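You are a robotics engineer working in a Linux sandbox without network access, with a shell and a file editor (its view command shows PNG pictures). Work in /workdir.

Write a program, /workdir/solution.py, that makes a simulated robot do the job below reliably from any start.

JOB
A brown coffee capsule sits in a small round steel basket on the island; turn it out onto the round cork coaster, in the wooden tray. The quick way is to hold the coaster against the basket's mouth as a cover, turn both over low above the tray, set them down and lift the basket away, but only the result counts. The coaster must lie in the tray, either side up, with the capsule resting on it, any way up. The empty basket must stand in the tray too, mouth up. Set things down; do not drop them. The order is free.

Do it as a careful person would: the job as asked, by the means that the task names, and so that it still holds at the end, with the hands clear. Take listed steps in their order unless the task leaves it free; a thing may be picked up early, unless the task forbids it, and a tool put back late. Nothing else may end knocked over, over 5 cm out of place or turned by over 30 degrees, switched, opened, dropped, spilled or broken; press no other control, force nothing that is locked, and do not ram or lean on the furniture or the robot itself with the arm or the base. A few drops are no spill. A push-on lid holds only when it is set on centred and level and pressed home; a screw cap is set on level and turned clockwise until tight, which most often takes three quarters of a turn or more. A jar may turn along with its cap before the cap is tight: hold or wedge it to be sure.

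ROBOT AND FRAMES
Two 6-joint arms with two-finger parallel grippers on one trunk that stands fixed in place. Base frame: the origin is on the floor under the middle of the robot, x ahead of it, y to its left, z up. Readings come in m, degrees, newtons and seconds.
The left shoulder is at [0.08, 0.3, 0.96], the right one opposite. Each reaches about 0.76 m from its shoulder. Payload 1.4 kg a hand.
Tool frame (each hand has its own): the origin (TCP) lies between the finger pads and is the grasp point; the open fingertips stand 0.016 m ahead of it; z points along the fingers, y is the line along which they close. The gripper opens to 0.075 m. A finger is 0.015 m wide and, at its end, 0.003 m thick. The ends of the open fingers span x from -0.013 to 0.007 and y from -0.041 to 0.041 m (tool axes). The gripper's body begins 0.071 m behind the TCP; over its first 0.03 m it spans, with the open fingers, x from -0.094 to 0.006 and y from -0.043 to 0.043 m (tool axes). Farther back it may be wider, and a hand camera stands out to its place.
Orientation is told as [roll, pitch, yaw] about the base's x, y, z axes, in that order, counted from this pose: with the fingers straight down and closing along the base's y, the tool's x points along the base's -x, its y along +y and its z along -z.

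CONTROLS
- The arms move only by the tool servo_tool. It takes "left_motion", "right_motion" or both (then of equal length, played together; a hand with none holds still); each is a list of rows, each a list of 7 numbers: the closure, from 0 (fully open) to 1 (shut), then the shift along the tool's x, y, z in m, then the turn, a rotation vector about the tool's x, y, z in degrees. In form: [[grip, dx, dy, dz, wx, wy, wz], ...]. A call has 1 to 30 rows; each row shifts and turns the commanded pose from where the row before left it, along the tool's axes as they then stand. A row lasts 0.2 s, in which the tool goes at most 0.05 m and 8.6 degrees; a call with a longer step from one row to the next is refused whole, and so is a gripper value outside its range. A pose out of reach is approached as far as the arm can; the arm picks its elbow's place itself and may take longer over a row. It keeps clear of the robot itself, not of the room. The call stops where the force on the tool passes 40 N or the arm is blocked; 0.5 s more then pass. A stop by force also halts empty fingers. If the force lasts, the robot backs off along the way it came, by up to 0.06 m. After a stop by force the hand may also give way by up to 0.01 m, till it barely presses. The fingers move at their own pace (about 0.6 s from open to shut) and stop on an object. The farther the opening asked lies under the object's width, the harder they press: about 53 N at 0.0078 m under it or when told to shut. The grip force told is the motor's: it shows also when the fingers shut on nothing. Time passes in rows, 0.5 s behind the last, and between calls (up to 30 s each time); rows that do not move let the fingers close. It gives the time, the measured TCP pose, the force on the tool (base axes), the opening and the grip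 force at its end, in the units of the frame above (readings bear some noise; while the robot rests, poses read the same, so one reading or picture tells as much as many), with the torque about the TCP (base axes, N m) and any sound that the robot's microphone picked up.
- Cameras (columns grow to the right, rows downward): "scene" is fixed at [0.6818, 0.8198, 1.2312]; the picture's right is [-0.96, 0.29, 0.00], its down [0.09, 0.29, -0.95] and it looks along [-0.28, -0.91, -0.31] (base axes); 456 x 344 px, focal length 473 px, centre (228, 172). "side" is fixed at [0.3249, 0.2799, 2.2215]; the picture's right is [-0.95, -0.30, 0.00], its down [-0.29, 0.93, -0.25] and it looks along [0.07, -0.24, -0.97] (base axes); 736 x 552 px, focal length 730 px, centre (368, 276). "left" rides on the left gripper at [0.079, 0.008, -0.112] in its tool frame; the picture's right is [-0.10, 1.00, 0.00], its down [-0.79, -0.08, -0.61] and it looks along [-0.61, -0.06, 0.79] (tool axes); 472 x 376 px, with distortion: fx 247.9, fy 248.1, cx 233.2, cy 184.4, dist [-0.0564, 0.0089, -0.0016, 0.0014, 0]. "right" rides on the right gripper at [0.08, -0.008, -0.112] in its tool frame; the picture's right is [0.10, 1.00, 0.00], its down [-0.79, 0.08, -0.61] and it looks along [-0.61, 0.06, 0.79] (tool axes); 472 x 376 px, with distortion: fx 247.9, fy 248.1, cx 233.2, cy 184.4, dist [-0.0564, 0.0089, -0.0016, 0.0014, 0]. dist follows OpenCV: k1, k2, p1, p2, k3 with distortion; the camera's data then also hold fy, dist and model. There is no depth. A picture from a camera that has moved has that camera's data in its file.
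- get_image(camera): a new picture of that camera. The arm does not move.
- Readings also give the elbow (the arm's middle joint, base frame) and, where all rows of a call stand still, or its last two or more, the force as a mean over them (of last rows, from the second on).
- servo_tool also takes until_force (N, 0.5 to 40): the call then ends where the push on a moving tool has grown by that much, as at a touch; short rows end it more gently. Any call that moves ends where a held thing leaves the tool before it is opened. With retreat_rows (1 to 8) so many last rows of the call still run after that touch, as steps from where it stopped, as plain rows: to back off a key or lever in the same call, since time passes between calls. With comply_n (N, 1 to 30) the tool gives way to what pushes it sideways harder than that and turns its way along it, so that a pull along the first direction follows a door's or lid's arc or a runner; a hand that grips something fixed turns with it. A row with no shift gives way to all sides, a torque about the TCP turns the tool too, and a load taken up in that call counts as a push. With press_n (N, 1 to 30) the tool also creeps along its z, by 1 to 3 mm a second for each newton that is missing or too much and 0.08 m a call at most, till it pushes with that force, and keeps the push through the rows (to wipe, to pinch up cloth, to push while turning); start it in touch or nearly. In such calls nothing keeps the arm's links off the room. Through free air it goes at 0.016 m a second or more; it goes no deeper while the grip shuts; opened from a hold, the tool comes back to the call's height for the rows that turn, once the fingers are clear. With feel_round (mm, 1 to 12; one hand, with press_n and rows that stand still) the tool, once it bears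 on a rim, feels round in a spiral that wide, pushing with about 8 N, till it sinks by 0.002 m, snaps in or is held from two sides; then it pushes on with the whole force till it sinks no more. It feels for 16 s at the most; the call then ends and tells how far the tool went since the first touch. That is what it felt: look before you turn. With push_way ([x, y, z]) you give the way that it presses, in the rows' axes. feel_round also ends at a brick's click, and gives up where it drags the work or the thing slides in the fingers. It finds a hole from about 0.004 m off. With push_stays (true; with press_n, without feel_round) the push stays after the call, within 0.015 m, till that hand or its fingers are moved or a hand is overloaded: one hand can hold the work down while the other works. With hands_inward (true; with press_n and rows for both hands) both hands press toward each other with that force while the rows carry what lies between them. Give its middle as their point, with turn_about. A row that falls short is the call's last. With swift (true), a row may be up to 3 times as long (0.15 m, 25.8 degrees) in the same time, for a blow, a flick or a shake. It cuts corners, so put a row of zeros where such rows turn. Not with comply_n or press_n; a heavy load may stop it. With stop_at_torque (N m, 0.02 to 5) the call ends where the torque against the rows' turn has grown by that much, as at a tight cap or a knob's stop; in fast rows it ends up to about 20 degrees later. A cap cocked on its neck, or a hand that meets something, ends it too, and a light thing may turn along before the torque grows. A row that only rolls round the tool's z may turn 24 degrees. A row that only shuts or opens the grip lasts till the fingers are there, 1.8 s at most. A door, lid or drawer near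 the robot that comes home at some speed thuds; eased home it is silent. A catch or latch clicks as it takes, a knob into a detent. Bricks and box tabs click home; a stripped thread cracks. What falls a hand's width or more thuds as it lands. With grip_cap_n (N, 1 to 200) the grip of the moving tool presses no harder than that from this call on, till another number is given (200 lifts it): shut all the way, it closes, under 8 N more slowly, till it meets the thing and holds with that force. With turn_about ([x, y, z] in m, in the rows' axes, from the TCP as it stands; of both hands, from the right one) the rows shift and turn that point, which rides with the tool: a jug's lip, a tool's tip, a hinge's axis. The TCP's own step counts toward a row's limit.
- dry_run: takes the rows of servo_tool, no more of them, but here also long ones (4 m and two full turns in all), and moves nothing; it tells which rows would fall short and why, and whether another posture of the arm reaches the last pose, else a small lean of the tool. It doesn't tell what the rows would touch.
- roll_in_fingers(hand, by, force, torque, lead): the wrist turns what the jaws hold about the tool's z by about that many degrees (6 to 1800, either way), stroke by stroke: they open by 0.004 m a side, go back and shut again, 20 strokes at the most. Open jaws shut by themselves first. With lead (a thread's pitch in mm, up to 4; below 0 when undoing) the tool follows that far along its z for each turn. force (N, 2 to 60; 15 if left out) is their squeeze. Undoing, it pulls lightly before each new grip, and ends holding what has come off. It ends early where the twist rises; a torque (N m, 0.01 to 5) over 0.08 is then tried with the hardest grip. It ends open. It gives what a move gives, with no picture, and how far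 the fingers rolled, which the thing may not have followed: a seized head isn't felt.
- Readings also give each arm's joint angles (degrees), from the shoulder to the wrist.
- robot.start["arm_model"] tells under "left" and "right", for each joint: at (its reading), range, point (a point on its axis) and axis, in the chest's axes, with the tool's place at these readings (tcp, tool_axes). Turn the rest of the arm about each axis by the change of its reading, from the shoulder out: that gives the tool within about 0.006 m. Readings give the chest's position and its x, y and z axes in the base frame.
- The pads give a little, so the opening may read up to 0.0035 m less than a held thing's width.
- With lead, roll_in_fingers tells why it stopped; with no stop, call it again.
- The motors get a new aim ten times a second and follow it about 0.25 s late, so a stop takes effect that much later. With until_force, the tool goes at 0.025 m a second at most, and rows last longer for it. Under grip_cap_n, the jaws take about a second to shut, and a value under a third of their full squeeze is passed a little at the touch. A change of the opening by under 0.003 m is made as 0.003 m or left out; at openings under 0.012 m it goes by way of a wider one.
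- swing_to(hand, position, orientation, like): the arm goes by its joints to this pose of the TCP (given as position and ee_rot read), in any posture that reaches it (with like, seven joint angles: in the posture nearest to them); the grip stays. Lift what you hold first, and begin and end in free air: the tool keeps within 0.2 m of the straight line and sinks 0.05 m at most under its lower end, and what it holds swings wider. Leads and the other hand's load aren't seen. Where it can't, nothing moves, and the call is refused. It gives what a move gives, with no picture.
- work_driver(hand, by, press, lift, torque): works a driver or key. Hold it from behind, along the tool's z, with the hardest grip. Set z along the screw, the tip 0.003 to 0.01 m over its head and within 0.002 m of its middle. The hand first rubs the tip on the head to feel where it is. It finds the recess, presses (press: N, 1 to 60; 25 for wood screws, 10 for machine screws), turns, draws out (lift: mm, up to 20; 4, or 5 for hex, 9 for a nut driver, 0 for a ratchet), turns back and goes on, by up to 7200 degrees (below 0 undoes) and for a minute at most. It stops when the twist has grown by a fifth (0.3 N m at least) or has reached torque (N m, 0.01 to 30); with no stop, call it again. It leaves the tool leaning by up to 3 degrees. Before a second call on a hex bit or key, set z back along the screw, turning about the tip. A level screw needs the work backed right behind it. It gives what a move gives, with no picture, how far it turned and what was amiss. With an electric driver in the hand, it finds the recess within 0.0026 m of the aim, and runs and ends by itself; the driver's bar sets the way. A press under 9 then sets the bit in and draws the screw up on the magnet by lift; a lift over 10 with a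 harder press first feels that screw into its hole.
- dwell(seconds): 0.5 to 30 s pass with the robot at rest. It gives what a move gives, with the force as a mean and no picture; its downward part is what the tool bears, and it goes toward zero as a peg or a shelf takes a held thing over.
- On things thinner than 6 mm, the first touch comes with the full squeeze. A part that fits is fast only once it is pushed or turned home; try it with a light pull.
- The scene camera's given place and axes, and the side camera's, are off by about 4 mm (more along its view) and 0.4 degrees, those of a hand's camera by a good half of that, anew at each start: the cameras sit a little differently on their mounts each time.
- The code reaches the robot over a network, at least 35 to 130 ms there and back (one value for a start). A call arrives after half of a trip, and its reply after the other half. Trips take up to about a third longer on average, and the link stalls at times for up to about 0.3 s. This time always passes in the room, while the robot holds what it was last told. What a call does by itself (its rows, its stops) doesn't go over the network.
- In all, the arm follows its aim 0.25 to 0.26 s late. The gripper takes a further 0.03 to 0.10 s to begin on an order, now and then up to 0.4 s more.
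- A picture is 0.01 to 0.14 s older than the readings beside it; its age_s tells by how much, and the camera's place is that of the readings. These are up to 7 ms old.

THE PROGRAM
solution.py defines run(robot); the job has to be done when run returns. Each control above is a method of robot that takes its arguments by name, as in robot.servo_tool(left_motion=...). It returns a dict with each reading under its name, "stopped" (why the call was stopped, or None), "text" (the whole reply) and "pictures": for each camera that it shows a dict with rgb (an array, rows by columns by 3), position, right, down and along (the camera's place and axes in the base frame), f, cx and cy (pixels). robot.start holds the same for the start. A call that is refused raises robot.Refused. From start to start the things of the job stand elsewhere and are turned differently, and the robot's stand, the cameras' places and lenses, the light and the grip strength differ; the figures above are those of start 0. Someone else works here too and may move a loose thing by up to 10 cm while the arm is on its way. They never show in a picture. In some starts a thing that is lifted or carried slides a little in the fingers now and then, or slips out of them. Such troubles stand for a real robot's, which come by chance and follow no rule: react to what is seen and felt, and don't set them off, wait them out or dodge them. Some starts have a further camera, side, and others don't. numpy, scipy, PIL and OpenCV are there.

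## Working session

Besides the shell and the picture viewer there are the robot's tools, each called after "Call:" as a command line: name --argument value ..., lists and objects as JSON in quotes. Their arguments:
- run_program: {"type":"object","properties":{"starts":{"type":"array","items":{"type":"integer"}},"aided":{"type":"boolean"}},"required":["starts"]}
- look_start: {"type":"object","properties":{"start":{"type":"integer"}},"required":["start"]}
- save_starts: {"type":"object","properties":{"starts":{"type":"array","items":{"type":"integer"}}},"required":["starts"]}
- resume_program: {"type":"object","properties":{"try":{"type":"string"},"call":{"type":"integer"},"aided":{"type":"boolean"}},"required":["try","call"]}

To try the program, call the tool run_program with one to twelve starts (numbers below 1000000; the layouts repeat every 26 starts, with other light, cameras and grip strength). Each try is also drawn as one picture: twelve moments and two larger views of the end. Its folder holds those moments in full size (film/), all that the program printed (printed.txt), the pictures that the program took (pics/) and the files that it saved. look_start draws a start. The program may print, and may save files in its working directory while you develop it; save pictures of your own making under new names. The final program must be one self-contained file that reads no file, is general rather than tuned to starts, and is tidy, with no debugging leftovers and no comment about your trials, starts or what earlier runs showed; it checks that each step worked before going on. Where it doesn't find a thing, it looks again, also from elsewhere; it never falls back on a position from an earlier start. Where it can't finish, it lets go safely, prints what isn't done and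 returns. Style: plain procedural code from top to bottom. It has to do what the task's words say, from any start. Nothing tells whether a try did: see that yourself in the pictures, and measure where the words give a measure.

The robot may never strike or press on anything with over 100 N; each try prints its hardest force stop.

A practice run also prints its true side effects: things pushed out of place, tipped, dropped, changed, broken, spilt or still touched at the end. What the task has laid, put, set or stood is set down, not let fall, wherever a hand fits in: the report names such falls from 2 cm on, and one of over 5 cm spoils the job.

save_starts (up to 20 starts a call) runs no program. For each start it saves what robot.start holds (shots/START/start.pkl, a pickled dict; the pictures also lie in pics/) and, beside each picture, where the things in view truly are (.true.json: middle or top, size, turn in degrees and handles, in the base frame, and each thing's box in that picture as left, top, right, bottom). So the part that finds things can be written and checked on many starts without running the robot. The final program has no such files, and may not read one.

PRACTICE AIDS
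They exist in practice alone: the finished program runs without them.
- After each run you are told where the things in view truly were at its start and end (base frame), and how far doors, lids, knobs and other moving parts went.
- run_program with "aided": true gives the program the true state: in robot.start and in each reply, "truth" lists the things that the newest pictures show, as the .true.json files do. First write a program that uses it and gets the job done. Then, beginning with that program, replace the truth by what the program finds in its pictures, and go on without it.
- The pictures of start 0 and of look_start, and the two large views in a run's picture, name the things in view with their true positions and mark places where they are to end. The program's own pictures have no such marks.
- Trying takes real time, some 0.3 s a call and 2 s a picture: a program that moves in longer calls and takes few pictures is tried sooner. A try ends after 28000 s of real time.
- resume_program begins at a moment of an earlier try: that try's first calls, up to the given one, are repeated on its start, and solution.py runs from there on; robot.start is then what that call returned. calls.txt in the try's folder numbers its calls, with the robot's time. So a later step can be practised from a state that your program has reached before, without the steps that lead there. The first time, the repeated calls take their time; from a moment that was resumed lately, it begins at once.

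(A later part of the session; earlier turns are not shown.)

```bash
cd /workdir && sed -n 1,420p solution.py
```

```text
"""Put the basket and the coaster into the tray, and the capsule from the basket onto the coaster.

The hands' cameras map the granite first. Every later picture is placed on that map, which corrects the readings
of the soft arms. A "read" pose is one as the robot tells it, a "true" pose is one on the map.
"""
import cv2
import numpy as np
from scipy.optimize import least_squares
from scipy.spatial.transform import Rotation

# Sizes of the furniture and the things (m).
TOP = 0.875
TRAY_OUTER, TRAY_INNER = np.array([0.135, 0.18]), np.array([0.12, 0.165])
TRAY_FLOOR, TRAY_RIM = TOP + 0.009, TOP + 0.04
COASTER_R, COASTER_H = 0.042, 0.007
BASKET_R, BASKET_H, BASKET_FLOOR, BASKET_SLOPE = 0.039, 0.027, 0.004, 8.0
CAPSULE_R, CAPSULE_TOP_R, CAPSULE_H = 0.015, 0.0115, 0.026

# The grippers.
OPENING, TIP = 0.075, np.array([-0.003, 0.0, 0.016])
HOVER = TOP + 0.095
FINGERS_DOWN = np.diag([-1.0, 1.0, -1.0])
UP, LEVEL = np.eye(3)[2], np.eye(3)[:2]
SIDE = {"left": 1, "right": -1}

# The part of the island that the arms can work on, and the stretch of y where the left hand can lie nearly level.
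WORK_LOW, WORK_HIGH = np.array([0.25, -0.5]), np.array([0.72, 0.55])
PINCH_LANE = (-0.215, -0.135)

# How far the joints' readings may be off, and a single pose beyond that (radians, m).
JOINT_SPREAD = np.radians([0.6, 0.6, 0.6, 1.8, 1.8, 1.8])
POSE_SPREAD = np.array([0.0025, 0.0025, 0.0025, 0.008, 0.008, 0.008])

# The cell of the grids on which things are searched.
CELL = 0.002

state = {}


# ---------------------------------------------------------------- geometry

def norm(v):
    return float(np.linalg.norm(v))


def heading(degrees):
    a = np.radians(degrees)
    return np.array([np.cos(a), np.sin(a), 0.0])


def bearing(v):
    return float(np.degrees(np.arctan2(v[1], v[0])))


def apart(a, b):
    return norm((a - b)[:2])


def at_height(p, z):
    return np.array([p[0], p[1], z])


def turn(rotvec):
    return Rotation.from_rotvec(rotvec).as_matrix()


def rotvec(matrix):
    return Rotation.from_matrix(matrix).as_rotvec()


def attitude(azimuth, lean, spin=0.0):
    """Tool axes with the fingers leaning from straight down toward an azimuth, then spun about themselves."""
    return (Rotation.from_euler("ZY", [azimuth, -lean], degrees=True).as_matrix()
            @ FINGERS_DOWN @ turn(np.radians(spin) * UP))


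# ---------------------------------------------------------------- arm model

def forward(hand, angles):
    """Tool place, tool axes and Jacobian at these joint angles (radians)."""
    arm = state["arms"][hand]
    rot, shift, axes, points = np.eye(3), state["chest"].copy(), [], []
    for axis, point, change in zip(arm["axis"], arm["point"], angles - arm["at"]):
        axes.append(rot @ axis)
        points.append(shift + rot @ point)
        step = cv2.Rodrigues(axis * change)[0]
        shift, rot = shift + rot @ (point - step @ point), rot @ step
    place, axes = shift + rot @ arm["tcp"], np.array(axes)
    return place, rot @ arm["tool"], np.hstack([np.cross(axes, place - np.array(points)), 0.2 * axes]).T


def solve_arm(hand, place, axes):
    """Joint angles for a read pose, and whether they reach it with some room to spare."""
    arm = state["arms"][hand]
    angles = np.radians([0.0, 30.0, 90.0, 20.0, 90.0, 0.0])
    angles[0] = np.radians(azimuth_from(hand, place)) * arm["axis"][0][2]
    for _ in range(40):
        p, r, jac = forward(hand, angles)
        error = np.r_[place - p, 0.2 * rotvec(axes @ r.T)]
        if norm(error) < 2e-4:
            return angles, True
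        step = np.linalg.solve(jac.T @ jac + 1e-4 * np.eye(6), jac.T @ error)
        angles = np.clip(angles + step * min(1.0, 0.5 / max(norm(step), 1e-9)), arm["low"], arm["high"])
    return angles, False


def azimuth_from(hand, place):
    return bearing(place - state["chest"] - state["arms"][hand]["point"][0])


def expected_error(hand, jacobian):
    """How far the joints' offsets put the tool from its reading: a shift and a turn about the TCP."""
    return jacobian @ state["offsets"][hand] / [1, 1, 1, 0.2, 0.2, 0.2]


def error_at(hand, angles):
    return expected_error(hand, forward(hand, angles)[2]) + state["rest"][hand]


def plan(hand, place, axes):
    """The joint angles and the read pose that bring the tool to a true pose, or None if it is out of reach."""
    error = error_at(hand, solve_arm(hand, place, axes)[0])
    pose = place - error[:3], turn(-error[3:]) @ axes
    angles, reached = solve_arm(hand, *pose)
    return (angles, pose) if reached else None


def reachable(hand, places, axes):
    return all(plan(hand, place + 0.006 * heading(azimuth_from(hand, place)), axes) is not None for place in places)


def set_up(robot):
    start = robot.start
    state.clear()
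    state.update(robot=robot, reading=start, chest=np.array(start["chest position"]), arms={}, aim={}, grip={},
                 offsets={}, rest={}, granite={}, map=[], at={}, misses=dict.fromkeys(SIDE, 0))
    for hand in SIDE:
        model = start["arm_model"][hand]
        used = [i for i, axis in enumerate(model["axis"]) if norm(axis) > 0.5]
        limits = np.array(model["range"])[used] + [2.0, -2.0]
        limits[2, 0] = 15.0
        state["arms"][hand] = {
            "axis": [np.array(model["axis"][i]) / norm(model["axis"][i]) for i in used],
            "point": np.array(model["point"])[used], "at": np.radians(model["at"])[used], "used": used,
            "low": np.radians(limits[:, 0]), "high": np.radians(limits[:, 1]),
            "tcp": np.array(model["tcp"]), "tool": Rotation.from_matrix(np.array(model["tool_axes"]).T).as_matrix()}
        state["aim"][hand], state["grip"][hand] = read_pose(hand), 0.0
        state["offsets"][hand], state["rest"][hand], state["granite"][hand] = np.zeros(6), np.zeros(6), np.zeros(2)


# ---------------------------------------------------------------- motion

def read_pose(hand):
    reading = state["reading"]
    axes = Rotation.from_euler("xyz", reading[hand + "_ee_rot"], degrees=True).as_matrix() @ FINGERS_DOWN
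    return np.array(reading[hand + "_position"]), axes


def joint_angles(hand):
    return np.radians(state["reading"][hand + "_joint angles"])[state["arms"][hand]["used"]]


def width(hand):
    return state["reading"][hand + "_width"]


def corrected(hand, pose):
    error = error_at(hand, joint_angles(hand))
    return pose[0] + error[:3], turn(error[3:]) @ pose[1]


def true_pose(hand):
    return corrected(hand, read_pose(hand))


def true_aim(hand):
    return corrected(hand, state["aim"][hand])


def play(hand, poses, grips=None, **options):
    """Send the hand through read poses, one a row. False if it was stopped or fell short."""
    grips = [state["grip"][hand]] * len(poses) if grips is None else grips
    for first in range(0, len(poses), 30):
        place, axes = state["aim"][hand]
        rows = []
        for (p, r), grip in zip(poses[first:first + 30], grips[first:first + 30]):
            rows.append([float(v) for v in (grip, *(axes.T @ (p - place)), *np.degrees(rotvec(axes.T @ r)))])
            place, axes = p, r
        try:
            state["reading"] = state["robot"].servo_tool(**{hand + "_motion": rows}, **options)
        except state["robot"].Refused:
            return False
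        state["aim"][hand], state["grip"][hand] = (place, axes), rows[-1][0]
        if state["reading"]["stopped"] or norm(read_pose(hand)[0] - place) > 0.035:
            state["aim"][hand] = read_pose(hand)
            return False
    return True


def glide(hand, place, axes, step=0.02, opening=None, **options):
    """Straight line to a read pose; the fingers go to an opening meanwhile."""
    p0, r0 = state["aim"][hand]
    swing = rotvec(axes @ r0.T)
    count = max(1, np.ceil(norm(place - p0) / step), np.ceil(np.degrees(norm(swing)) / min(7.0, 400 * step)))
    shares = np.linspace(0, 1, int(count) + 1)[1:]
    first = state["grip"][hand]
    last = first if opening is None else np.clip(1 - opening / OPENING, 0, 1)
    return play(hand, [(p0 + (place - p0) * t, turn(swing * t) @ r0) for t in shares],
                list(np.clip(first + (last - first) * shares, 0, 1)), **options)


def move(hand, place, axes, **options):
    """Straight line to a true pose."""
    goal = plan(hand, place, axes)
    return goal is not None and glide(hand, *goal[1], **options)


def nudge(hand, shift, **options):
    place, axes = state["aim"][hand]
    return glide(hand, place + shift, axes, **options)


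def set_opening(hand, opening, **options):
    return nudge(hand, np.zeros(3), opening=opening, **options)


def settle(hand, place, within=0.0015):
    """Take up the lag of the soft joints till the tool stands at a true place."""
    for _ in range(3):
        lag = place - true_pose(hand)[0]
        if norm(lag) < within:
            break
        lead = true_aim(hand)[0] - place
        nudge(hand, np.clip(lead + 0.8 * lag, -0.012, 0.012) - lead, step=0.006)
    return norm(place - true_pose(hand)[0]) < 0.007


def feel(hand, way, expected):
    """Advance the tool in small steps till it no longer follows. False if it meets nothing near the expected place."""
    reached = [read_pose(hand)[0] @ way]
    while (true_pose(hand)[0] - expected) @ way < 0.015 and nudge(hand, 0.003 * way):
        reached.append(read_pose(hand)[0] @ way)
        lead = state["aim"][hand][0] @ way - reached[-1]
        if len(reached) > 2 and (reached[-1] - reached[-3] < 0.0015 and lead > 0.008 or lead > 0.018):
            return nudge(hand, (0.003 - lead) * way)
    return False


def travel(hand, place, axes):
    """Free move by the joints, for a hand that is clear above the things."""
    state["rest"][hand] = np.zeros(6)
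    goal = plan(hand, place, axes)
    if goal is None:
        return False
    now, floor = joint_angles(hand), min(read_pose(hand)[0][2], goal[1][0][2])
    path = [forward(hand, now + (goal[0] - now) * t)[:2] for t in np.linspace(0, 1, 151)[1:-1]]
    path = [(at_height(p, max(p[2], floor)), r) for p, r in path] + [goal[1]]
    poses = [state["aim"][hand]]
    for pose, following in zip(path, path[1:]):
        if norm(following[0] - poses[-1][0]) > 0.04 or np.degrees(norm(rotvec(following[1] @ poses[-1][1].T))) > 7.5:
            poses.append(pose)
    return play(hand, poses[1:] + path[-1:])


# ---------------------------------------------------------------- cameras

def take_picture(hand):
    """A picture of a hand's camera with the readings that belong to it."""
    reply = state["robot"].get_image(camera=hand)
    picture = reply["pictures"][hand]
    tcp, tool = read_pose(hand)
    axes = Rotation.from_matrix(np.array([picture["right"], picture["down"], picture["along"]]).T).as_matrix()
    view = {"hand": hand, "rgb": np.ascontiguousarray(picture["rgb"]), "read": (np.array(picture["position"]), axes),
            "lens": np.array([[picture["f"], 0, picture["cx"]], [0, picture.get("fy", picture["f"]), picture["cy"]],
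                              [0, 0, 1.0]]),
            "dist": np.array(picture.get("dist", np.zeros(5)), float), "tcp": tcp, "tool": tool,
            "jacobian": forward(hand, joint_angles(hand))[2]}
    place_view(view, np.zeros(6))
    view["free"] = not_hidden(view, width(hand))
    add_shades(view)
    return view


def place_view(view, error):
    """Set the camera's pose from an error of the tool's reading: a shift and a turn about the TCP."""
    rot, (place, axes) = cv2.Rodrigues(error[3:])[0], view["read"]
    view.update(error=error, place=view["tcp"] + error[:3] + rot @ (place - view["tcp"]), axes=rot @ axes)


def project(view, points):
    local = (np.asarray(points) - view["place"]) @ view["axes"]
    depth = np.maximum(local[..., 2], 0.55 * np.linalg.norm(local, axis=-1))
    x, y = local[..., 0] / depth, local[..., 1] / depth
    k1, k2, p1, p2, k3 = view["dist"]
    r2 = x * x + y * y
    radial = 1 + r2 * (k1 + r2 * (k2 + r2 * k3))
    x, y = x * radial + 2 * p1 * x * y + p2 * (r2 + 2 * x * x), y * radial + p1 * (r2 + 2 * y * y) + 2 * p2 * x * y
    pixels = np.stack([x, y], -1) * np.diag(view["lens"])[:2] + view["lens"][:2, 2]
    return np.where(local[..., 2:] < depth[..., None], -1e3, pixels)


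def sight_lines(view, pixels):
    flat = cv2.undistortPoints(np.asarray(pixels, float).reshape(-1, 1, 2), view["lens"], view["dist"])[:, 0]
    return np.c_[flat, np.ones(len(flat))]


def on_level(view, lines, z):
    rays = lines @ view["axes"].T
    return view["place"] + rays * ((z - view["place"][2]) / np.minimum(rays[:, 2:], -1e-3))


def sample(image, pixels):
    flat = np.asarray(pixels, np.float32).reshape(-1, 2)
    grid = np.resize(flat, (-(-len(flat) // 1000), 1000, 2))
    values = cv2.remap(image, grid, None, cv2.INTER_LINEAR).reshape((-1,) + image.shape[2:])
    return values[:len(flat)].reshape(pixels.shape[:-1] + image.shape[2:])


def not_hidden(view, opening):
    """1 where the picture shows the room, 0 where it shows the gripper."""
    free = np.ones(view["rgb"].shape[:2], np.uint8)
    outline = np.array([(0.006, -0.004, 0.019), (0.006, 0.007, 0.019), (-0.014, -0.004, 0.019), (-0.014, 0.007, 0.019),
                        (-0.018, 0.033, -0.03), (-0.018, -0.004, -0.07), (-0.018, 0.04, -0.064),
                        (-0.06, -0.004, -0.07), (-0.06, 0.04, -0.07)]) + [0, opening / 2, 0]
    for side in (-1, 1):
        local = (view["tcp"] + outline * [1, side, 1] @ view["tool"].T - view["place"]) @ view["axes"]
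        pixels = (local / local[:, 2:]) @ view["lens"].T
        cv2.fillConvexPoly(free, cv2.convexHull(pixels[:, :2].astype(np.int32)), 0)
    free[int(view["lens"][1, 2] + 0.28 * view["lens"][1, 1]):] = 0
    free[[0, -1]], free[:, [0, -1]] = 0, 0
    return free.astype(np.float32)


def level_grid(low, high, cell, z):
    x, y = np.meshgrid(np.arange(low[0], high[0], cell), np.arange(low[1], high[1], cell), indexing="ij")
    return np.stack([x, y, np.full_like(x, z)], -1)


def pixel_size(view, points):
    """The long side of what one pixel covers of a level surface."""
    offset = points - view["place"]
    return (offset @ view["axes"][:, 2]) ** 2 / (view["lens"][0, 0] * np.maximum(-offset[..., 2], 1e-3))


def add_shades(view):
    """The picture as logarithms: how light each pixel is, and how much yellower and redder than the granite."""
    red, green, blue = cv2.split(np.log(cv2.GaussianBlur(view["rgb"].astype(np.float32), (0, 0), 0.6) + 12))
    yellow, reddish = state["granite"][view["hand"]].astype(np.float32)
    view.update(light=green, yellow=green - blue - yellow, red=red - green - reddish)
    view["wood"] = np.clip((view["yellow"] - 0.06) / 0.16, 0, 1)
    view["rust"] = view["red"] - 0.5 * view["yellow"]
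    view["glow"] = red - 0.5 * blue


# ---------------------------------------------------------------- map of the island's top

def find_marks(view):
    """Speckles of the granite, described as seen from straight above."""
    cell = 0.0012
    grid = level_grid(WORK_LOW - 0.05, WORK_HIGH + 0.1, cell, TOP)
    pixels = project(view, grid)
    grey = cv2.cvtColor(view["rgb"], cv2.COLOR_RGB2GRAY)
    near = view["place"][2] - TOP < 0.2
    flat = cv2.GaussianBlur(sample(cv2.GaussianBlur(grey, (0, 0), 0.8) if near else grey, pixels), (0, 0), 0.8)
    usable = view["free"] * (cv2.blur(view["yellow"], (9, 9)) < 0.4)
    usable = ((sample(usable, pixels) > 0.9) & (pixel_size(view, grid) < 0.0035)).astype(np.uint8)
    sift = cv2.SIFT_create(contrastThreshold=0.025)
    spots = {(k.pt, k.size): k for k in sift.detect(flat, cv2.erode(usable, np.ones((7, 7), np.uint8)))}
    for spot in spots.values():
        spot.angle = 0.0
    spots, looks = sift.compute(flat, list(spots.values())) if spots else ([], None)
    places = grid[0, 0] + cell * np.array([(k.pt[1] - 0.25, k.pt[0] - 0.25, 0) for k in spots]).reshape(-1, 3)
    view["marks"] = project(view, places)
    view["looks"] = looks
    view["lines"] = sight_lines(view, view["marks"]) if len(places) else places


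def match_marks(first, second, within):
    """Index pairs of the speckles that two pictures share."""
    if min(len(first["lines"]), len(second["lines"])) < 12:
        return np.zeros((0, 2), int)
    a, b = (on_level(v, v["lines"], TOP)[:, :2].astype(np.float32) for v in (first, second))
    close = (np.abs(a[:, None, 0] - b[:, 0]) < within) & (np.abs(a[:, None, 1] - b[:, 1]) < within)
    found = cv2.BFMatcher().knnMatch(first["looks"], second["looks"], 2, close.astype(np.uint8))
    pairs = np.array([(m[0].queryIdx, m[0].trainIdx) for m in found
                      if len(m) == 2 and m[0].distance < min(0.8 * m[1].distance, 300)]).reshape(-1, 2)
    if len(pairs) >= 12:
        good = cv2.findHomography(a[pairs[:, 0]] * 1e3, b[pairs[:, 1]] * 1e3, cv2.RANSAC, 1.8)[1]
        if good is not None and good.sum() >= 12:
            pairs = pairs[good[:, 0] > 0]
            return pairs[::len(pairs) // 150 + 1]
    return np.zeros((0, 2), int)


def misfit(first, second, pairs):
    """Pixel distances between shared speckles, softened against wrong matches."""
    gap = project(first, on_level(second, second["lines"][pairs[:, 1]], TOP)) - first["marks"][pairs[:, 0]]
    return (gap / (1 + (gap ** 2).sum(1, keepdims=True)) ** 0.25).ravel()


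def build_map(views):
    """Fit the joints' offsets so that all pictures agree on the granite, and keep the pictures as the map."""
    for view in views:
        find_marks(view)
    for hand in SIDE:
        own = [view for view in views if view["hand"] == hand and len(view["marks"])]
        for i, name in enumerate(("yellow", "red") if own else ()):
            shades = [sample(cv2.blur(view[name], (7, 7)), view["marks"]) for view in own]
            state["granite"][hand][i] += np.median(np.concatenate(shades))
    for view in views:
        add_shades(view)
    links = [(a, b, match_marks(a, b, 0.07)) for i, a in enumerate(views) for b in views[:i]]
    links = [link for link in links if len(link[2])]

    def residuals(x):
        state["offsets"] = {hand: x[6 * i:6 * i + 6] * JOINT_SPREAD for i, hand in enumerate(SIDE)}
        for view, rest in zip(views, x[12:].reshape(-1, 6)):
            place_view(view, expected_error(view["hand"], view["jacobian"]) + rest * POSE_SPREAD)
        return np.concatenate([x] + [misfit(*link) for link in links]
                              + [misfit(b, a, pairs[:, ::-1]) for a, b, pairs in links])
```

```bash
cd /workdir && sed -n 420,760p solution.py
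```

```text
                              + [misfit(b, a, pairs[:, ::-1]) for a, b, pairs in links])

    residuals(least_squares(residuals, np.zeros(12 + 6 * len(views)), max_nfev=25).x)
    state["map"] = views
    return len(links)


def look(hand):
    """Take a picture, find its true pose on the map and correct the hand's reading by it."""
    view, assumed, change = take_picture(hand), error_at(hand, joint_angles(hand)), np.zeros(6)

    def residuals(x, links):
        place_view(view, assumed + x * POSE_SPREAD)
        return np.concatenate([x] + [0.7 * misfit(view, other, pairs) for other, pairs in links if len(pairs)])

    place_view(view, assumed)
    for within in (0.1, 0.02):
        find_marks(view)
        links = [(other, match_marks(view, other, within)) for other in state["map"]]
        change = least_squares(residuals, change, max_nfev=25, args=(links,)).x
        place_view(view, assumed + change * POSE_SPREAD)
    state["rest"][hand] = state["rest"][hand] + change * POSE_SPREAD
    return view


# ---------------------------------------------------------------- finding the things

def from_above(views, name, grid):
    """One shade of the pictures laid out on a level grid, and where any of them shows it."""
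    total, weight = np.zeros(grid.shape[:2]), np.zeros(grid.shape[:2])
    for view in views:
        pixels, size = project(view, grid), np.maximum(pixel_size(view, grid), 0.001)
        share = (sample(view["free"], pixels) > 0.9) * (size < 0.007) / size ** 2
        total += share * sample(view[name], pixels)
        weight += share
    return total / np.maximum(weight, 1.0), (weight > 0).astype(float)


def area_mean(layer, shape, least=0.4):
    """The mean of a laid-out shade over a shape round each cell; nan where too little of the shape is seen."""
    kernel = shape / shape.sum()
    total, seen = (cv2.filter2D(part, -1, kernel, borderType=cv2.BORDER_CONSTANT) for part in layer)
    return np.where(seen > least, total / np.maximum(seen, 1e-6), np.nan)


def ring(inner, outer):
    steps = np.arange(-int(outer / CELL), int(outer / CELL) + 1) * CELL
    distance = np.hypot(steps[:, None], steps)
    return (distance >= inner) & (distance <= outer)


def best_cell(grid, score):
    score = np.nan_to_num(score, nan=-9.0)
    index = np.unravel_index(np.argmax(score), score.shape)
    return grid[index], float(score[index])


def circle(radius):
    normals = np.array([heading(a) for a in np.arange(0, 360, 6)])
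    return radius * normals, normals


def rectangle(half, yaw):
    sides = [(half[i] * heading(yaw + a) + t * half[1 - i] * heading(yaw + a + 90), heading(yaw + a))
             for i, a in ((0, 0), (1, 90), (0, 180), (1, 270)) for t in np.linspace(-0.85, 0.85, 16)]
    return tuple(np.array(sides).transpose(1, 0, 2))


def fit_outline(views, name, foot, outline, heights, spans, sign=1):
    """Shift an upright thing's outline, within the spans, to where a shade falls most across it.

    The heights are those of the outline where it faces the camera and where it faces away.
    With sign -1 the shade is to rise, with 0 to change either way."""
    points, normals = outline
    steps = np.stack(np.meshgrid(*[np.linspace(-1, 1, 9)] * len(spans)), -1).reshape(-1, len(spans)) @ spans
    for scale in (1.0, 0.45, 0.2, 0.08):
        feet, total, count = foot + scale * steps, 0.0, np.full(len(steps), 1e-9)
        for view in views:
            rim = points + np.where(((view["place"] - foot - points) * normals).sum(1) > 0, *heights)[:, None] * UP
            along = project(view, foot + rim + 0.001 * np.cross(UP, normals)) - project(view, foot + rim)
            across = along[:, ::-1] * [-1, 1] / np.maximum(np.linalg.norm(along, axis=1, keepdims=True), 1e-6)
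            distance = np.linalg.norm(foot + rim - view["place"], axis=1)
            gap = np.maximum(0.25 * scale * norm(spans[0]) * view["lens"][0, 0] / distance, 1.3)
            pixels = project(view, feet[:, None] + rim)
            inner, outer = pixels - gap[:, None] * across, pixels + gap[:, None] * across
            share = (sample(view["free"], inner) * sample(view["free"], outer) > 0.9) / distance ** 4
            fall = sample(view[name], inner) - sample(view[name], outer)
            if sign == 0:
                fall = np.minimum(np.abs(fall + np.roll(fall, 1, 1) + np.roll(fall, -1, 1)) / 3, 0.6)
            total, count = total + (sign or 1) * (fall * share).sum(1), count + share.sum(1)
        foot, score = best_cell(feet, total / np.maximum(count, 0.8 * count.max()))
    return foot, score


def find_tray(views):
    """The tray's middle and the bearing of its short side, or None."""
    cell = 0.005
    grid = level_grid(WORK_LOW - 0.15, WORK_HIGH + 0.15, cell, TRAY_RIM - 0.01)
    wood = from_above(views, "wood", grid)
    around = level_grid([-0.27, -0.27], [0.271, 0.271], cell, 0.0)
    within = ((grid[..., :2] > WORK_LOW) & (grid[..., :2] < WORK_HIGH - 0.07)).all(-1)
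    found = []
    for yaw in range(-90, 90, 3):
        beyond = (np.abs(around @ np.array([heading(yaw), heading(yaw + 90)]).T) - TRAY_OUTER).max(-1)
        score = area_mean(wood, beyond < -0.005) - area_mean(wood, (beyond > 0.008) & (beyond < 0.03), 0.25)
        found.append((*best_cell(grid, np.where(within, score, np.nan)), yaw))
    centre, score, yaw = max(found, key=lambda item: item[1])
    if score < 0.45:
        return None
    fits = [(*fit_outline(views, "wood", at_height(centre, TOP), rectangle(TRAY_OUTER, a), (0, TRAY_RIM - TOP),
                          0.018 * LEVEL), a)
            for a in yaw + np.arange(-4, 4.1, 1.0)]
    centre, _, yaw = max(fits, key=lambda item: item[1])
    return centre, yaw


def inside_tray(points):
    """How far points lie inside the tray's inner walls; below 0 if they are outside."""
    centre, yaw = state["tray"]
    return (TRAY_INNER - np.abs((points - centre) @ np.array([heading(yaw), heading(yaw + 90)]).T)).min(-1)


def inside_edge(points):
    point, inward = state["edge"]
    return (points - point) @ inward


def distance_from(grid, place):
    return np.linalg.norm((grid - place)[..., :2], axis=-1)


def search_grid(z, near):
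    """A level grid over the work area or round a place, and which of its cells are to be searched."""
    if near is None:
        grid = level_grid(WORK_LOW - 0.05, WORK_HIGH + 0.07, CELL, z)
        return grid, (inside_edge(grid) > -0.005) & (grid[..., 0] < WORK_HIGH[0])
    grid = level_grid(near - 0.19, near + 0.19, CELL, z)
    return grid, (inside_edge(grid) > -0.005) & (distance_from(grid, near) < 0.115)


def find_coaster(views, near=None):
    """The middle of the coaster's underside, or None."""
    grid, possible = search_grid(TOP + COASTER_H, near)
    wood = from_above(views, "wood", grid)
    score = area_mean(wood, ring(0.02, 0.04), 0.25) - area_mean(wood, ring(0.047, 0.06), 0.25)
    centre, score = best_cell(grid, np.where(possible & (inside_tray(grid) < -0.04), score, np.nan))
    foot, edge = fit_outline(views, "wood", at_height(centre, TOP), circle(COASTER_R), (0, COASTER_H), 0.009 * LEVEL)
    if score > 0.76 and edge > 0.25:
        return foot
    grid, possible = search_grid(TRAY_FLOOR + COASTER_H, near)
    yellow, light = from_above(views, "yellow", grid), from_above(views, "light", grid)
    disc, around = ring(0.028, 0.04), ring(0.046, 0.054)
    possible &= (inside_tray(grid) > 0.03) & (area_mean(yellow, disc, 0.5) > 0.2)
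    possible &= area_mean(light, disc) > area_mean(light, around) - 0.3
    if state["at"].get("basket") is not None:
        possible &= distance_from(grid, state["at"]["basket"]) > 0.06
    centre, score = best_cell(grid, np.where(possible, area_mean(yellow, around) - area_mean(yellow, disc), np.nan))
    foot, edge = fit_outline(views, "yellow", at_height(centre, TRAY_FLOOR), circle(COASTER_R), (0, COASTER_H),
                             0.012 * LEVEL, -1)
    return foot if score > 0.12 and edge > 0.1 else None


def find_basket(views, near=None):
    """The middle of the basket's underside, or None."""
    mouth = circle(BASKET_R - 0.001), (BASKET_H, BASKET_H), 0.012 * LEVEL
    grid, possible = search_grid(TRAY_FLOOR + BASKET_H, near)
    yellow, light = from_above(views, "yellow", grid), from_above(views, "light", grid)
    possible &= inside_tray(grid) > 0.02
    possible &= area_mean(light, ring(0.016, 0.033), 0.5) < area_mean(light, ring(0.047, 0.06)) - 0.4
    score = area_mean(yellow, ring(0.047, 0.06)) - area_mean(yellow, ring(0.028, 0.037), 0.5)
    centre, score = best_cell(grid, np.where(possible, score, np.nan))
    if score > 0.25:
        return fit_outline(views, "yellow", at_height(centre, TRAY_FLOOR), *mouth, -1)[0]
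    grid, possible = search_grid(TOP + BASKET_H / 2, near)
    possible &= (inside_tray(grid) < -0.03) & (inside_edge(grid) > 0.01)
    light, rust = from_above(views, "light", grid), from_above(views, "rust", grid)
    granite = np.median(np.r_[light[0][possible & (light[1] > 0)], 0.0])
    score = (np.minimum(area_mean(light, ring(0.055, 0.075)), granite) - area_mean(light, ring(0, 0.034), 0.5)
             - 4 * np.abs(area_mean(rust, ring(0.055, 0.07))))
    centre, score = best_cell(grid, np.where(possible, score, np.nan))
    if score < 0.6:
        return None
    away = heading(bearing(centre - views[0]["place"]))
    foot, edge = max((fit_outline(views, "light", at_height(centre + shift * away, TOP), *mouth, 0)
                      for shift in (-0.012, 0.004, 0.02, 0.036)), key=lambda fit: fit[1])
    return foot if edge > 0.3 else None


def level_under(place):
    """The height of what a small thing at this place rests on."""
    coaster = state["at"].get("coaster")
    if coaster is not None and apart(place, coaster) < COASTER_R:
        return coaster[2] + COASTER_H
    return TRAY_FLOOR if inside_tray(place) > 0 else TOP


def find_capsule(views, near=None):
    """The middle of the capsule's underside, or None. If it is in the basket, the basket's place is noted too."""
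    basket = find_basket(views, near)
    if basket is not None:
        grid = search_grid(basket[2] + BASKET_FLOOR + CAPSULE_H, basket)[0]
        red = from_above(views, "red", grid)
        top, around = area_mean(red, ring(0, 0.009), 0.8), area_mean(red, ring(0.018, 0.026))
        possible = (distance_from(grid, basket) < 0.026) & (top > 0.42)
        centre, score = best_cell(grid, np.where(possible, top - around, np.nan))
        if score > 0.21:
            state["at"]["basket"] = basket
            return fit_outline(views, "glow", centre - CAPSULE_H * UP, circle(CAPSULE_TOP_R), (CAPSULE_H, CAPSULE_H),
                               0.01 * LEVEL)[0]
    grid, possible = search_grid(TRAY_FLOOR + 0.019, near)
    rust = from_above(views, "rust", grid)
    score = area_mean(rust, ring(0, 0.012), 0.8) - 4 * np.maximum(area_mean(rust, ring(0.035, 0.06)), 0)
    centre, score = best_cell(grid, np.where(possible, score, np.nan))
    if score < 0.27:
        return None
    return fit_outline(views, "rust", at_height(centre, level_under(centre)), circle(CAPSULE_R), (0.004, CAPSULE_H),
                       0.015 * LEVEL)[0]


FINDERS = {"basket": find_basket, "coaster": find_coaster, "capsule": find_capsule}


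def find_edge(views):
    """A point of the island's near edge and the direction inward, from where the granite's speckles end."""
    cell, found = 0.001, []
    grid = level_grid([WORK_LOW[0] - 0.03, -0.42], [WORK_LOW[0] + 0.27, 0.0], cell, TOP)
    middle = grid[0, :, 1].mean()
    rough, seen = np.zeros(grid.shape[:2]), np.zeros(grid.shape[:2])
    for view in views:
        light, shown = from_above([view], "light", grid)
        shown = shown * (pixel_size(view, grid) < 0.003) * (cv2.blur(from_above([view], "wood", grid)[0], (9, 9)) < 0.6)
        shown = cv2.erode(shown, np.ones((1, 7), np.uint8))
        rough += shown * np.minimum(np.abs(np.roll(light, 2, 1) - np.roll(light, -2, 1)), 0.2)
        seen += shown
    for slope in np.arange(-0.09, 0.091, 0.006):
        shear = np.array([[1, 0, 0], [slope, 1, -slope * grid.shape[1] / 2]])
        sums = [cv2.warpAffine(part, shear, grid.shape[1::-1], flags=cv2.INTER_LINEAR | cv2.WARP_INVERSE_MAP).sum(1)
                for part in (rough, seen)]
        band = np.convolve(sums[0], np.ones(8), "valid") / np.maximum(np.convolve(sums[1], np.ones(8), "valid"), 1e-6)
        band[np.convolve(sums[1], np.ones(8), "valid") < 400] = np.nan
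        rise = np.nan_to_num(band[8:] - band[:-8], nan=-1.0)
        found.append((rise.max(), grid[0, 0, 0] + (np.argmax(rise) + 7.5) * cell, slope))
    rise, x, slope = max(found)
    return (np.array([x - 0.002, middle, 0.0]), heading(-np.degrees(slope))) if rise > 0.03 else None


# ---------------------------------------------------------------- looking round

def rise(hand, height=HOVER):
    gap = height - true_pose(hand)[0][2]
    return gap < 0.01 or nudge(hand, (height - true_aim(hand)[0][2]) * UP)


def park(hand):
    place = np.array([0.24, SIDE[hand] * 0.52, 1.04])
    if apart(true_pose(hand)[0], place) > 0.04:
        rise(hand)
        travel(hand, place, attitude(SIDE[hand] * 45, 20))


def go(hand, place, axes):
    """Bring an empty hand to a pose above the things, with the other hand out of its way."""
    park("left" if hand == "right" else "right")
    if not rise(hand):
        return False
    if state["grip"][hand] > 0:
        set_opening(hand, OPENING)
    return travel(hand, place, axes)


def over(target, axes):
    """A place above the things from which the hand's camera shows a target in front of the fingertips."""
    return target - axes[:, 2] * max(0.08, (HOVER - target[2]) / -axes[2, 2]) - 0.015 * axes[:, 0]


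def look_from(hand, place, axes):
    return [look(hand)] if go(hand, place, axes) else []


def look_at(target):
    """A picture of a place, by the hand that gets the steepest view of it."""
    target = at_height(target, TRAY_FLOOR + 0.015)
    for lean in range(5, 46, 5):
        for hand in sorted(SIDE, key=lambda h: abs(azimuth_from(h, target))):
            axes = attitude(azimuth_from(hand, target), lean)
            if reachable(hand, [over(target, axes)], axes):
                return look_from(hand, over(target, axes), axes)
    return []


def survey_poses(hand, higher=0.0):
    """Four poses from which a hand's camera shows its half of the island."""
    side = SIDE[hand]
    return [(np.array([x, side * y, 1.05 + higher]), attitude(-side * azimuth, lean, side * spin))
            for x, y, azimuth, lean, spin in ((0.36, 0.33, 0, 14, 0), (0.38, 0.08, 20, 18, 0),
                                              (0.45, 0.16, 20, 26, 70), (0.45, 0.38, -5, 20, 90))]


def survey(higher):
    """Map the island from both hands and find its edge, the tray and the things."""
    views = []
    for hand in SIDE:
        rise(hand, 1.0)
    for hand in SIDE:
        views += [take_picture(hand) for pose in survey_poses(hand, higher) if travel(hand, *pose)]
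        park(hand)
    build_map(views)
    state["edge"] = find_edge([view for view in views if view["hand"] == "right" and view["place"][0] > 0.35])
    state["tray"] = find_tray(views)
    if state["edge"] is None or state["tray"] is None:
        return False
    state["at"].update(basket=find_basket(views), coaster=find_coaster(views), capsule=None)
    return True


def locate(thing):
    """Look for a thing where it was last seen, and else all over the tray and the island."""
    finder, last, found = FINDERS[thing], state["at"][thing], None
    if last is not None:
        found = finder(look_at(last), last)
        if found is not None and apart(found, last) > 0.05:
            found = finder(look_at(found), found)
    for hand in sorted(SIDE, key=lambda h: last is not None and SIDE[h] * last[1] < 0):
        if found is None:
            views = [view for pose in survey_poses(hand) for view in look_from(hand, *pose)]
            if hand == "left":
                state["tray"] = find_tray(views) or state["tray"]
            found = finder(views)
            if found is not None:
                found = finder(look_at(found), found)
    state["at"][thing] = found
    return found


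def look_again(hand, thing):
    """Look at a thing from where the hand is and note its place. How far that is from the last one."""
    last = state["at"][thing]
    found = FINDERS[thing]([look(hand)], last)
    if found is None:
        return np.inf
    state["at"][thing] = found
```

```bash
cd /workdir && sed -n 760,1070p solution.py
```

```text
    state["at"][thing] = found
    return apart(found, last)


def tray_spot(wanted, margin, other, clearance):
    """The place on the tray's floor, nearest to a wanted one, that keeps off the walls and off another thing."""
    spots = level_grid(state["tray"][0] - 0.2, state["tray"][0] + 0.2, 0.005, TRAY_FLOOR)
    score = -distance_from(spots, wanted)
    if state["at"][other] is not None:
        score -= 10 * np.maximum(clearance - distance_from(spots, state["at"][other]), 0)
    return best_cell(spots, np.where(inside_tray(spots) > margin, score, np.nan))[0]


# ---------------------------------------------------------------- taking and leaving

def come_over(hand, thing, axes, offset, opening):
    """Bring the tool just above its place at a thing, looking twice on the way. That place, or None."""
    if not (go(hand, over(state["at"][thing] + 0.015 * UP, axes), axes) and look_again(hand, thing) < 0.025):
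        return None
    above = state["at"][thing] + offset + 0.033 * UP
    if not (move(hand, above, axes, opening=opening) and look_again(hand, thing) < 0.012):
        return None
    settle(hand, state["at"][thing] + offset + 0.033 * UP, 0.002)
    return state["at"][thing] + offset


def grasp(hand, thing, axes, offset, opening, force):
    """Lower the open fingers round a thing and shut them. False if they do not hold it."""
    place = come_over(hand, thing, axes, offset, opening)
    if place is None or not (move(hand, place, axes, step=0.008) and settle(hand, place)):
        return False
    set_opening(hand, 0.0, grip_cap_n=force)
    return holding(hand)


def holding(hand):
    return state["grip"][hand] == 1 and width(hand) > 0.0009


def carry(hand, thing, axes, goal, goal_axes, height):
    """Lift the tool to a height and take it across to above a goal."""
    return (move(hand, at_height(true_pose(hand)[0], height + 0.006), axes, step=0.008)
            and move(hand, at_height(goal, height), goal_axes, step=0.015))


def lower(hand, goal, axes):
    """Bring the tool right above a goal and nearly down to it."""
    above = at_height(goal, true_aim(hand)[0][2])
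    return move(hand, above, axes, step=0.015) and move(hand, goal + 0.008 * UP, axes, step=0.008)


def let_go(hand, thing, opening):
    """Set down what the fingers hold, open them and draw them up."""
    if state["grip"][hand] == 1:
        state["at"][thing] = true_pose(hand)[0]
    if holding(hand):
        feel(hand, -UP, (TOP + 0.015) * UP)
    set_opening(hand, max(opening, width(hand)))
    rise(hand)


# ---------------------------------------------------------------- the basket

def wall_grip(hand, azimuth, lean):
    """The tool's axes, and its offset from the basket, with the fingers astride the wall on the other hand's side."""
    axes = turn(np.radians(SIDE[hand] * BASKET_SLOPE) * heading(azimuth)) @ attitude(azimuth, lean)
    wall = (BASKET_R - 0.0035) * heading(azimuth - SIDE[hand] * 90)
    return axes, wall + 0.006 * np.sin(np.radians(lean)) * heading(azimuth) + 0.011 * UP - axes @ TIP


def plan_basket(foot):
    """The hand, a spot in the tray, and the grips for taking the basket between two lugs and for setting it there.

    The hand that leans least keeps its camera best off the tray; one that keeps missing gives way to the other."""
    choices = [(hand, margin, lean) for lean in range(10, 46, 5) for hand, margin in (("right", 0.068), ("left", 0.08))]
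    for hand, margin, lean in sorted(choices, key=lambda choice: state["misses"][choice[0]] // 2):
        spot = tray_spot(np.array([0.0, -0.4, 0.0]), margin, "coaster", 0.12)
        grips = wall_grip(hand, -SIDE[hand] * 40, lean), wall_grip(hand, azimuth_from(hand, spot), lean)
        if all(reachable(hand, [place + offset + z * UP for z in (-0.01, 0.07)], axes)
               for place, (axes, offset) in zip((foot, spot), grips)):
            return hand, spot, grips
    return None


def carry_basket():
    """Set the basket, with the capsule in it, into the tray's nearest corner."""
    way = plan_basket(state["at"]["basket"])
    if way is None:
        return
    hand, spot, ((axes, offset), (goal_axes, goal_offset)) = way
    if not grasp(hand, "basket", axes, offset, 0.024, 200):
        state["misses"][hand] += 1
    elif carry(hand, "basket", axes, spot + goal_offset, goal_axes, TRAY_RIM + 0.016 + offset[2]):
        lower(hand, spot + goal_offset, goal_axes)
    let_go(hand, "basket", 0.024)
    state["at"]["capsule"] = state["at"]["basket"]


# ---------------------------------------------------------------- the coaster

def plan_pull(hand, foot, goal):
    """The tool's axes, its offset from the coaster, its opening and the goal of a pull, or None.

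    Two fingertips go behind the rim. Shut and turned sideways they reach farther, which does for a short pull."""
    way = heading(bearing(goal - foot))
    for spin, opening, behind, end in ((0, 0.049, 0.055, goal), (-90, 0.0, 0.06, foot + 0.08 * way)):
        for lean in (20, 30, 10, 40, 0, 45):
            axes = attitude(bearing(-way), lean, spin)
            offset = -behind * way - axes @ TIP
            places = [p + offset + z * UP for p, z in ((foot, 0), (foot, 0.035), (end, 0), (end, 0.08))]
            if inside_tray(foot - behind * way) < -0.045 and reachable(hand, places, axes):
                return axes, offset, opening, end
    return None


def pull_coaster(goal):
    """Draw the coaster over the island toward a place with the fingertips, the last part by sight."""
    hand, way = "right", heading(bearing(goal - state["at"]["coaster"]))
    pull = plan_pull(hand, state["at"]["coaster"], goal)
    if pull is None:
        return False
    axes, offset, opening, goal = pull
    first = come_over(hand, "coaster", axes, offset, opening)
    if (first is not None and move(hand, first + 0.005 * UP, axes, step=0.008) and feel(hand, -UP, first)
            and look_again(hand, "coaster") < 0.012):
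        distance = max((goal - state["at"]["coaster"]) @ way, 0.0)
        pulled = nudge(hand, (distance + 0.004) * way, step=0.008)
        state["at"]["coaster"] = state["at"]["coaster"] + (distance - 0.012) * way
        for _ in range(5):
            if not (pulled and look_again(hand, "coaster") < 0.03):
                break
            distance = (goal - state["at"]["coaster"]) @ way
            pulled = distance > 0.002 and opening > 0 and nudge(hand, 0.85 * distance * way, step=0.004)
        lag = true_pose(hand)[0] - true_aim(hand)[0]
        nudge(hand, at_height(lag, 0.004) - 0.008 * way, step=0.01)
    rise(hand)
    return True


def coaster_to_edge():
    """Draw the coaster partly over the island's edge, where the left hand can take it by its faces."""
    for _ in range(6):
        foot, inward = state["at"]["coaster"], state["edge"][1]
        if foot is None or inside_tray(foot) > 0:
            return False
        if inside_edge(foot) < 0.018:
            return True
        goals = [foot + (0.0135 - inside_edge(foot)) * inward]
        lane = np.array([foot[0], np.clip(foot[1], *PINCH_LANE), TOP])
        if apart(lane, foot) > 0.03 and inside_edge(foot) > COASTER_R:
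            goals.insert(0, lane + (0.06 - inside_edge(lane)) * inward)
        if not any(pull_coaster(goal) for goal in goals):
            return False
        locate("coaster")
    return False


def sideways(azimuth, dip):
    """Tool axes with the fingers one above the other, dipping by an angle."""
    return attitude(azimuth, 90 - dip, -90)


def lower_tip(axes, opening):
    return axes @ (TIP - [0, np.sign(axes[2, 1]) * opening / 2, 0])


def sight_coaster(hand, within):
    """Correct the hand's reading by where its camera shows the coaster. False if it is not seen near its place."""
    view, foot = look(hand), state["at"]["coaster"]
    ray = (foot - view["place"]) / norm(foot - view["place"])
    level = heading(bearing(ray) + 90)
    seen, score = fit_outline([view], "wood", foot, circle(COASTER_R), (0, COASTER_H),
                              within * np.array([level, np.cross(ray, level)]))
    state["rest"][hand][:3] += foot - seen
    return score > 0.2 and norm(foot - seen) < within


def pinch_coaster(hand, azimuth):
    """Take the coaster's overhang by its faces. How far its middle then lies beyond the fingertips, or None."""
    foot, inward, dip, opening, under = state["at"]["coaster"], state["edge"][1], 20, 0.045, 0.018
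    ahead, axes = heading(azimuth), sideways(azimuth, dip)
    short = (inside_edge(foot) + 0.002 + 0.01 * abs(np.cross(ahead, inward)[2])) / (ahead @ inward)
    place = foot - short * ahead - under * UP - lower_tip(axes, opening)
    start = place - 0.045 * ahead
    if not (go(hand, at_height(foot + [0.0, 0.12, 0.0], 1.02), attitude(azimuth, 45, -45))
            and travel(hand, at_height(start, HOVER), axes) and sight_coaster(hand, 0.018)
            and move(hand, start, axes, opening=opening) and sight_coaster(hand, 0.012)):
        return None
    felt = (move(hand, start, axes) and move(hand, place - 0.005 * ahead, axes, step=0.006)
            and feel(hand, inward, place) and nudge(hand, -0.004 * inward))
    missing = place - true_pose(hand)[0]
    if not felt or norm(missing) > 0.02:
        nudge(hand, -0.05 * ahead, step=0.01)
        return None
    scoop = under + (COASTER_R + short) * np.sin(np.radians(dip)) - (opening - COASTER_H) / 2 * np.cos(np.radians(dip))
    nudge(hand, (scoop + 0.007) * UP, step=0.005)
    nudge(hand, 0.003 * UP, step=0.0005, opening=0.0, grip_cap_n=200)
    set_opening(hand, 0.0)
    return short if holding(hand) else None


def lay_coaster(hand, azimuth, short):
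    """Carry the pinched coaster into the tray, lay its far rim on the floor and draw the fingers from under it."""
    def hold(far_rim, toward, tilt):
        return far_rim - sideways(toward, tilt) @ (TIP + (COASTER_R + short) * UP), sideways(toward, tilt)

    spot = tray_spot(state["tray"][0] + [0.02, 0.05, 0.0], 0.075, "basket", 0.13)
    toward, crossing = azimuth_from(hand, spot), TRAY_RIM + 0.02
    inboard = state["at"]["coaster"] + 0.11 * state["edge"][1] + [0.0, 0.02, 0.0]
    far_rim = spot + COASTER_R * heading(toward)
    if (move(hand, *hold(at_height(inboard, TOP + 0.022), azimuth, 26), step=0.015)
            and move(hand, *hold(at_height(inboard, crossing + 0.005), azimuth, 26), step=0.015)
            and move(hand, *hold(at_height(far_rim, crossing), toward, 28), step=0.025)
            and move(hand, *hold(far_rim + 0.002 * UP, toward, 36), step=0.008)):
        state["at"]["coaster"] = spot
        ahead, axes = heading(toward), sideways(toward, 45)
        set_opening(hand, 0.02)
        move(hand, spot - (short + 0.003) * ahead + 0.004 * UP - lower_tip(axes, 0.04), axes, opening=0.04, step=0.005)
        nudge(hand, -0.035 * ahead, step=0.005)


def carry_coaster():
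    if not coaster_to_edge():
        return
    hand, foot = "left", state["at"]["coaster"]
    azimuths = [a for a in (-30, -35, -40, -45) if reachable(
        hand, [at_height(foot - back * heading(a), z) for back, z in ((0.02, TOP), (0.08, TOP), (0.08, HOVER))],
        sideways(a, 20))]
    short = pinch_coaster(hand, azimuths[0]) if azimuths else None
    if short is not None:
        lay_coaster(hand, azimuths[0], short)
    let_go(hand, "coaster", 0.04)


# ---------------------------------------------------------------- the capsule

def plan_capsule(hand, foot, goal):
    """The tool's axes for taking the capsule, with the fingers clear of the basket's wall, and for setting it down."""
    toward, basket = azimuth_from(hand, foot), state["at"]["basket"]
    off_centre = 0.007 < apart(foot, basket) < BASKET_R
    twist = (bearing(foot - basket) - toward + 90) % 180 - 90 if off_centre else 0.0
    for share in (1.0, 0.6, 0.0):
        for lean in range(10, 46, 5):
            axes = attitude(toward + share * twist, lean), attitude(azimuth_from(hand, goal), lean)
            if all(reachable(hand, [p + z * UP for z in (0.015, 0.08)], a) for p, a in zip((foot, goal), axes)):
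                return axes
    return None


def carry_capsule():
    """Lift the capsule out of the basket, or from where else it lies, and set it on the coaster."""
    hand, foot, basket = "left", state["at"]["capsule"], state["at"]["basket"]
    way = plan_capsule(hand, foot, state["at"]["coaster"])
    if way is None:
        return
    (axes, offset), (goal_axes, goal_offset) = ((a, 0.016 * UP - a @ (TIP - 0.007 * UP)) for a in way)
    opening = 0.04 if apart(foot, basket) < 0.08 else 0.055
    if 0.012 < apart(foot, basket) < BASKET_R:
        opening, offset = 0.036, offset + min(apart(foot, basket) - 0.012, 0.006) * heading(bearing(basket - foot))
    goal_offset = goal_offset + COASTER_H * UP
    height = (TRAY_FLOOR + BASKET_H if inside_tray(foot) > 0 else TRAY_RIM) + 0.012 + offset[2]
    if (grasp(hand, "capsule", axes, offset, opening, 6)
            and carry(hand, "capsule", axes, state["at"]["coaster"] + goal_offset, goal_axes, height)):
        look_again(hand, "coaster")
        lower(hand, state["at"]["coaster"] + goal_offset, goal_axes)
    let_go(hand, "capsule", 0.044)


# ---------------------------------------------------------------- the job

STEPS = {"basket": carry_basket, "coaster": carry_coaster, "capsule": carry_capsule}
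GOALS = {"basket": "stand in the tray", "coaster": "lie in the tray", "capsule": "rest on the coaster"}


def is_done(thing):
    foot, coaster = state["at"][thing], state["at"]["coaster"]
    if thing == "capsule":
        return foot is not None and coaster is not None and apart(foot, coaster) < 0.025
    return foot is not None and inside_tray(foot) > 0.03


def achieve(thing):
    """Look where a thing is and carry it, again and again, till it is seen in its place."""
    locate(thing)
    for _ in range(5):
        if state["at"][thing] is None or is_done(thing):
            break
        STEPS[thing]()
        locate(thing)
    return is_done(thing)


def run(robot):
    set_up(robot)
    undone = list(STEPS)
    if survey(0.0) or survey(0.03):
        for _ in range(2):
            undone = list(STEPS)
            while undone and achieve(undone[0]):
                undone.pop(0)
    for hand in SIDE:
        park(hand)
    for thing in undone:
        print(f"Not done: the {thing} was not seen to {GOALS[thing]}.")
```

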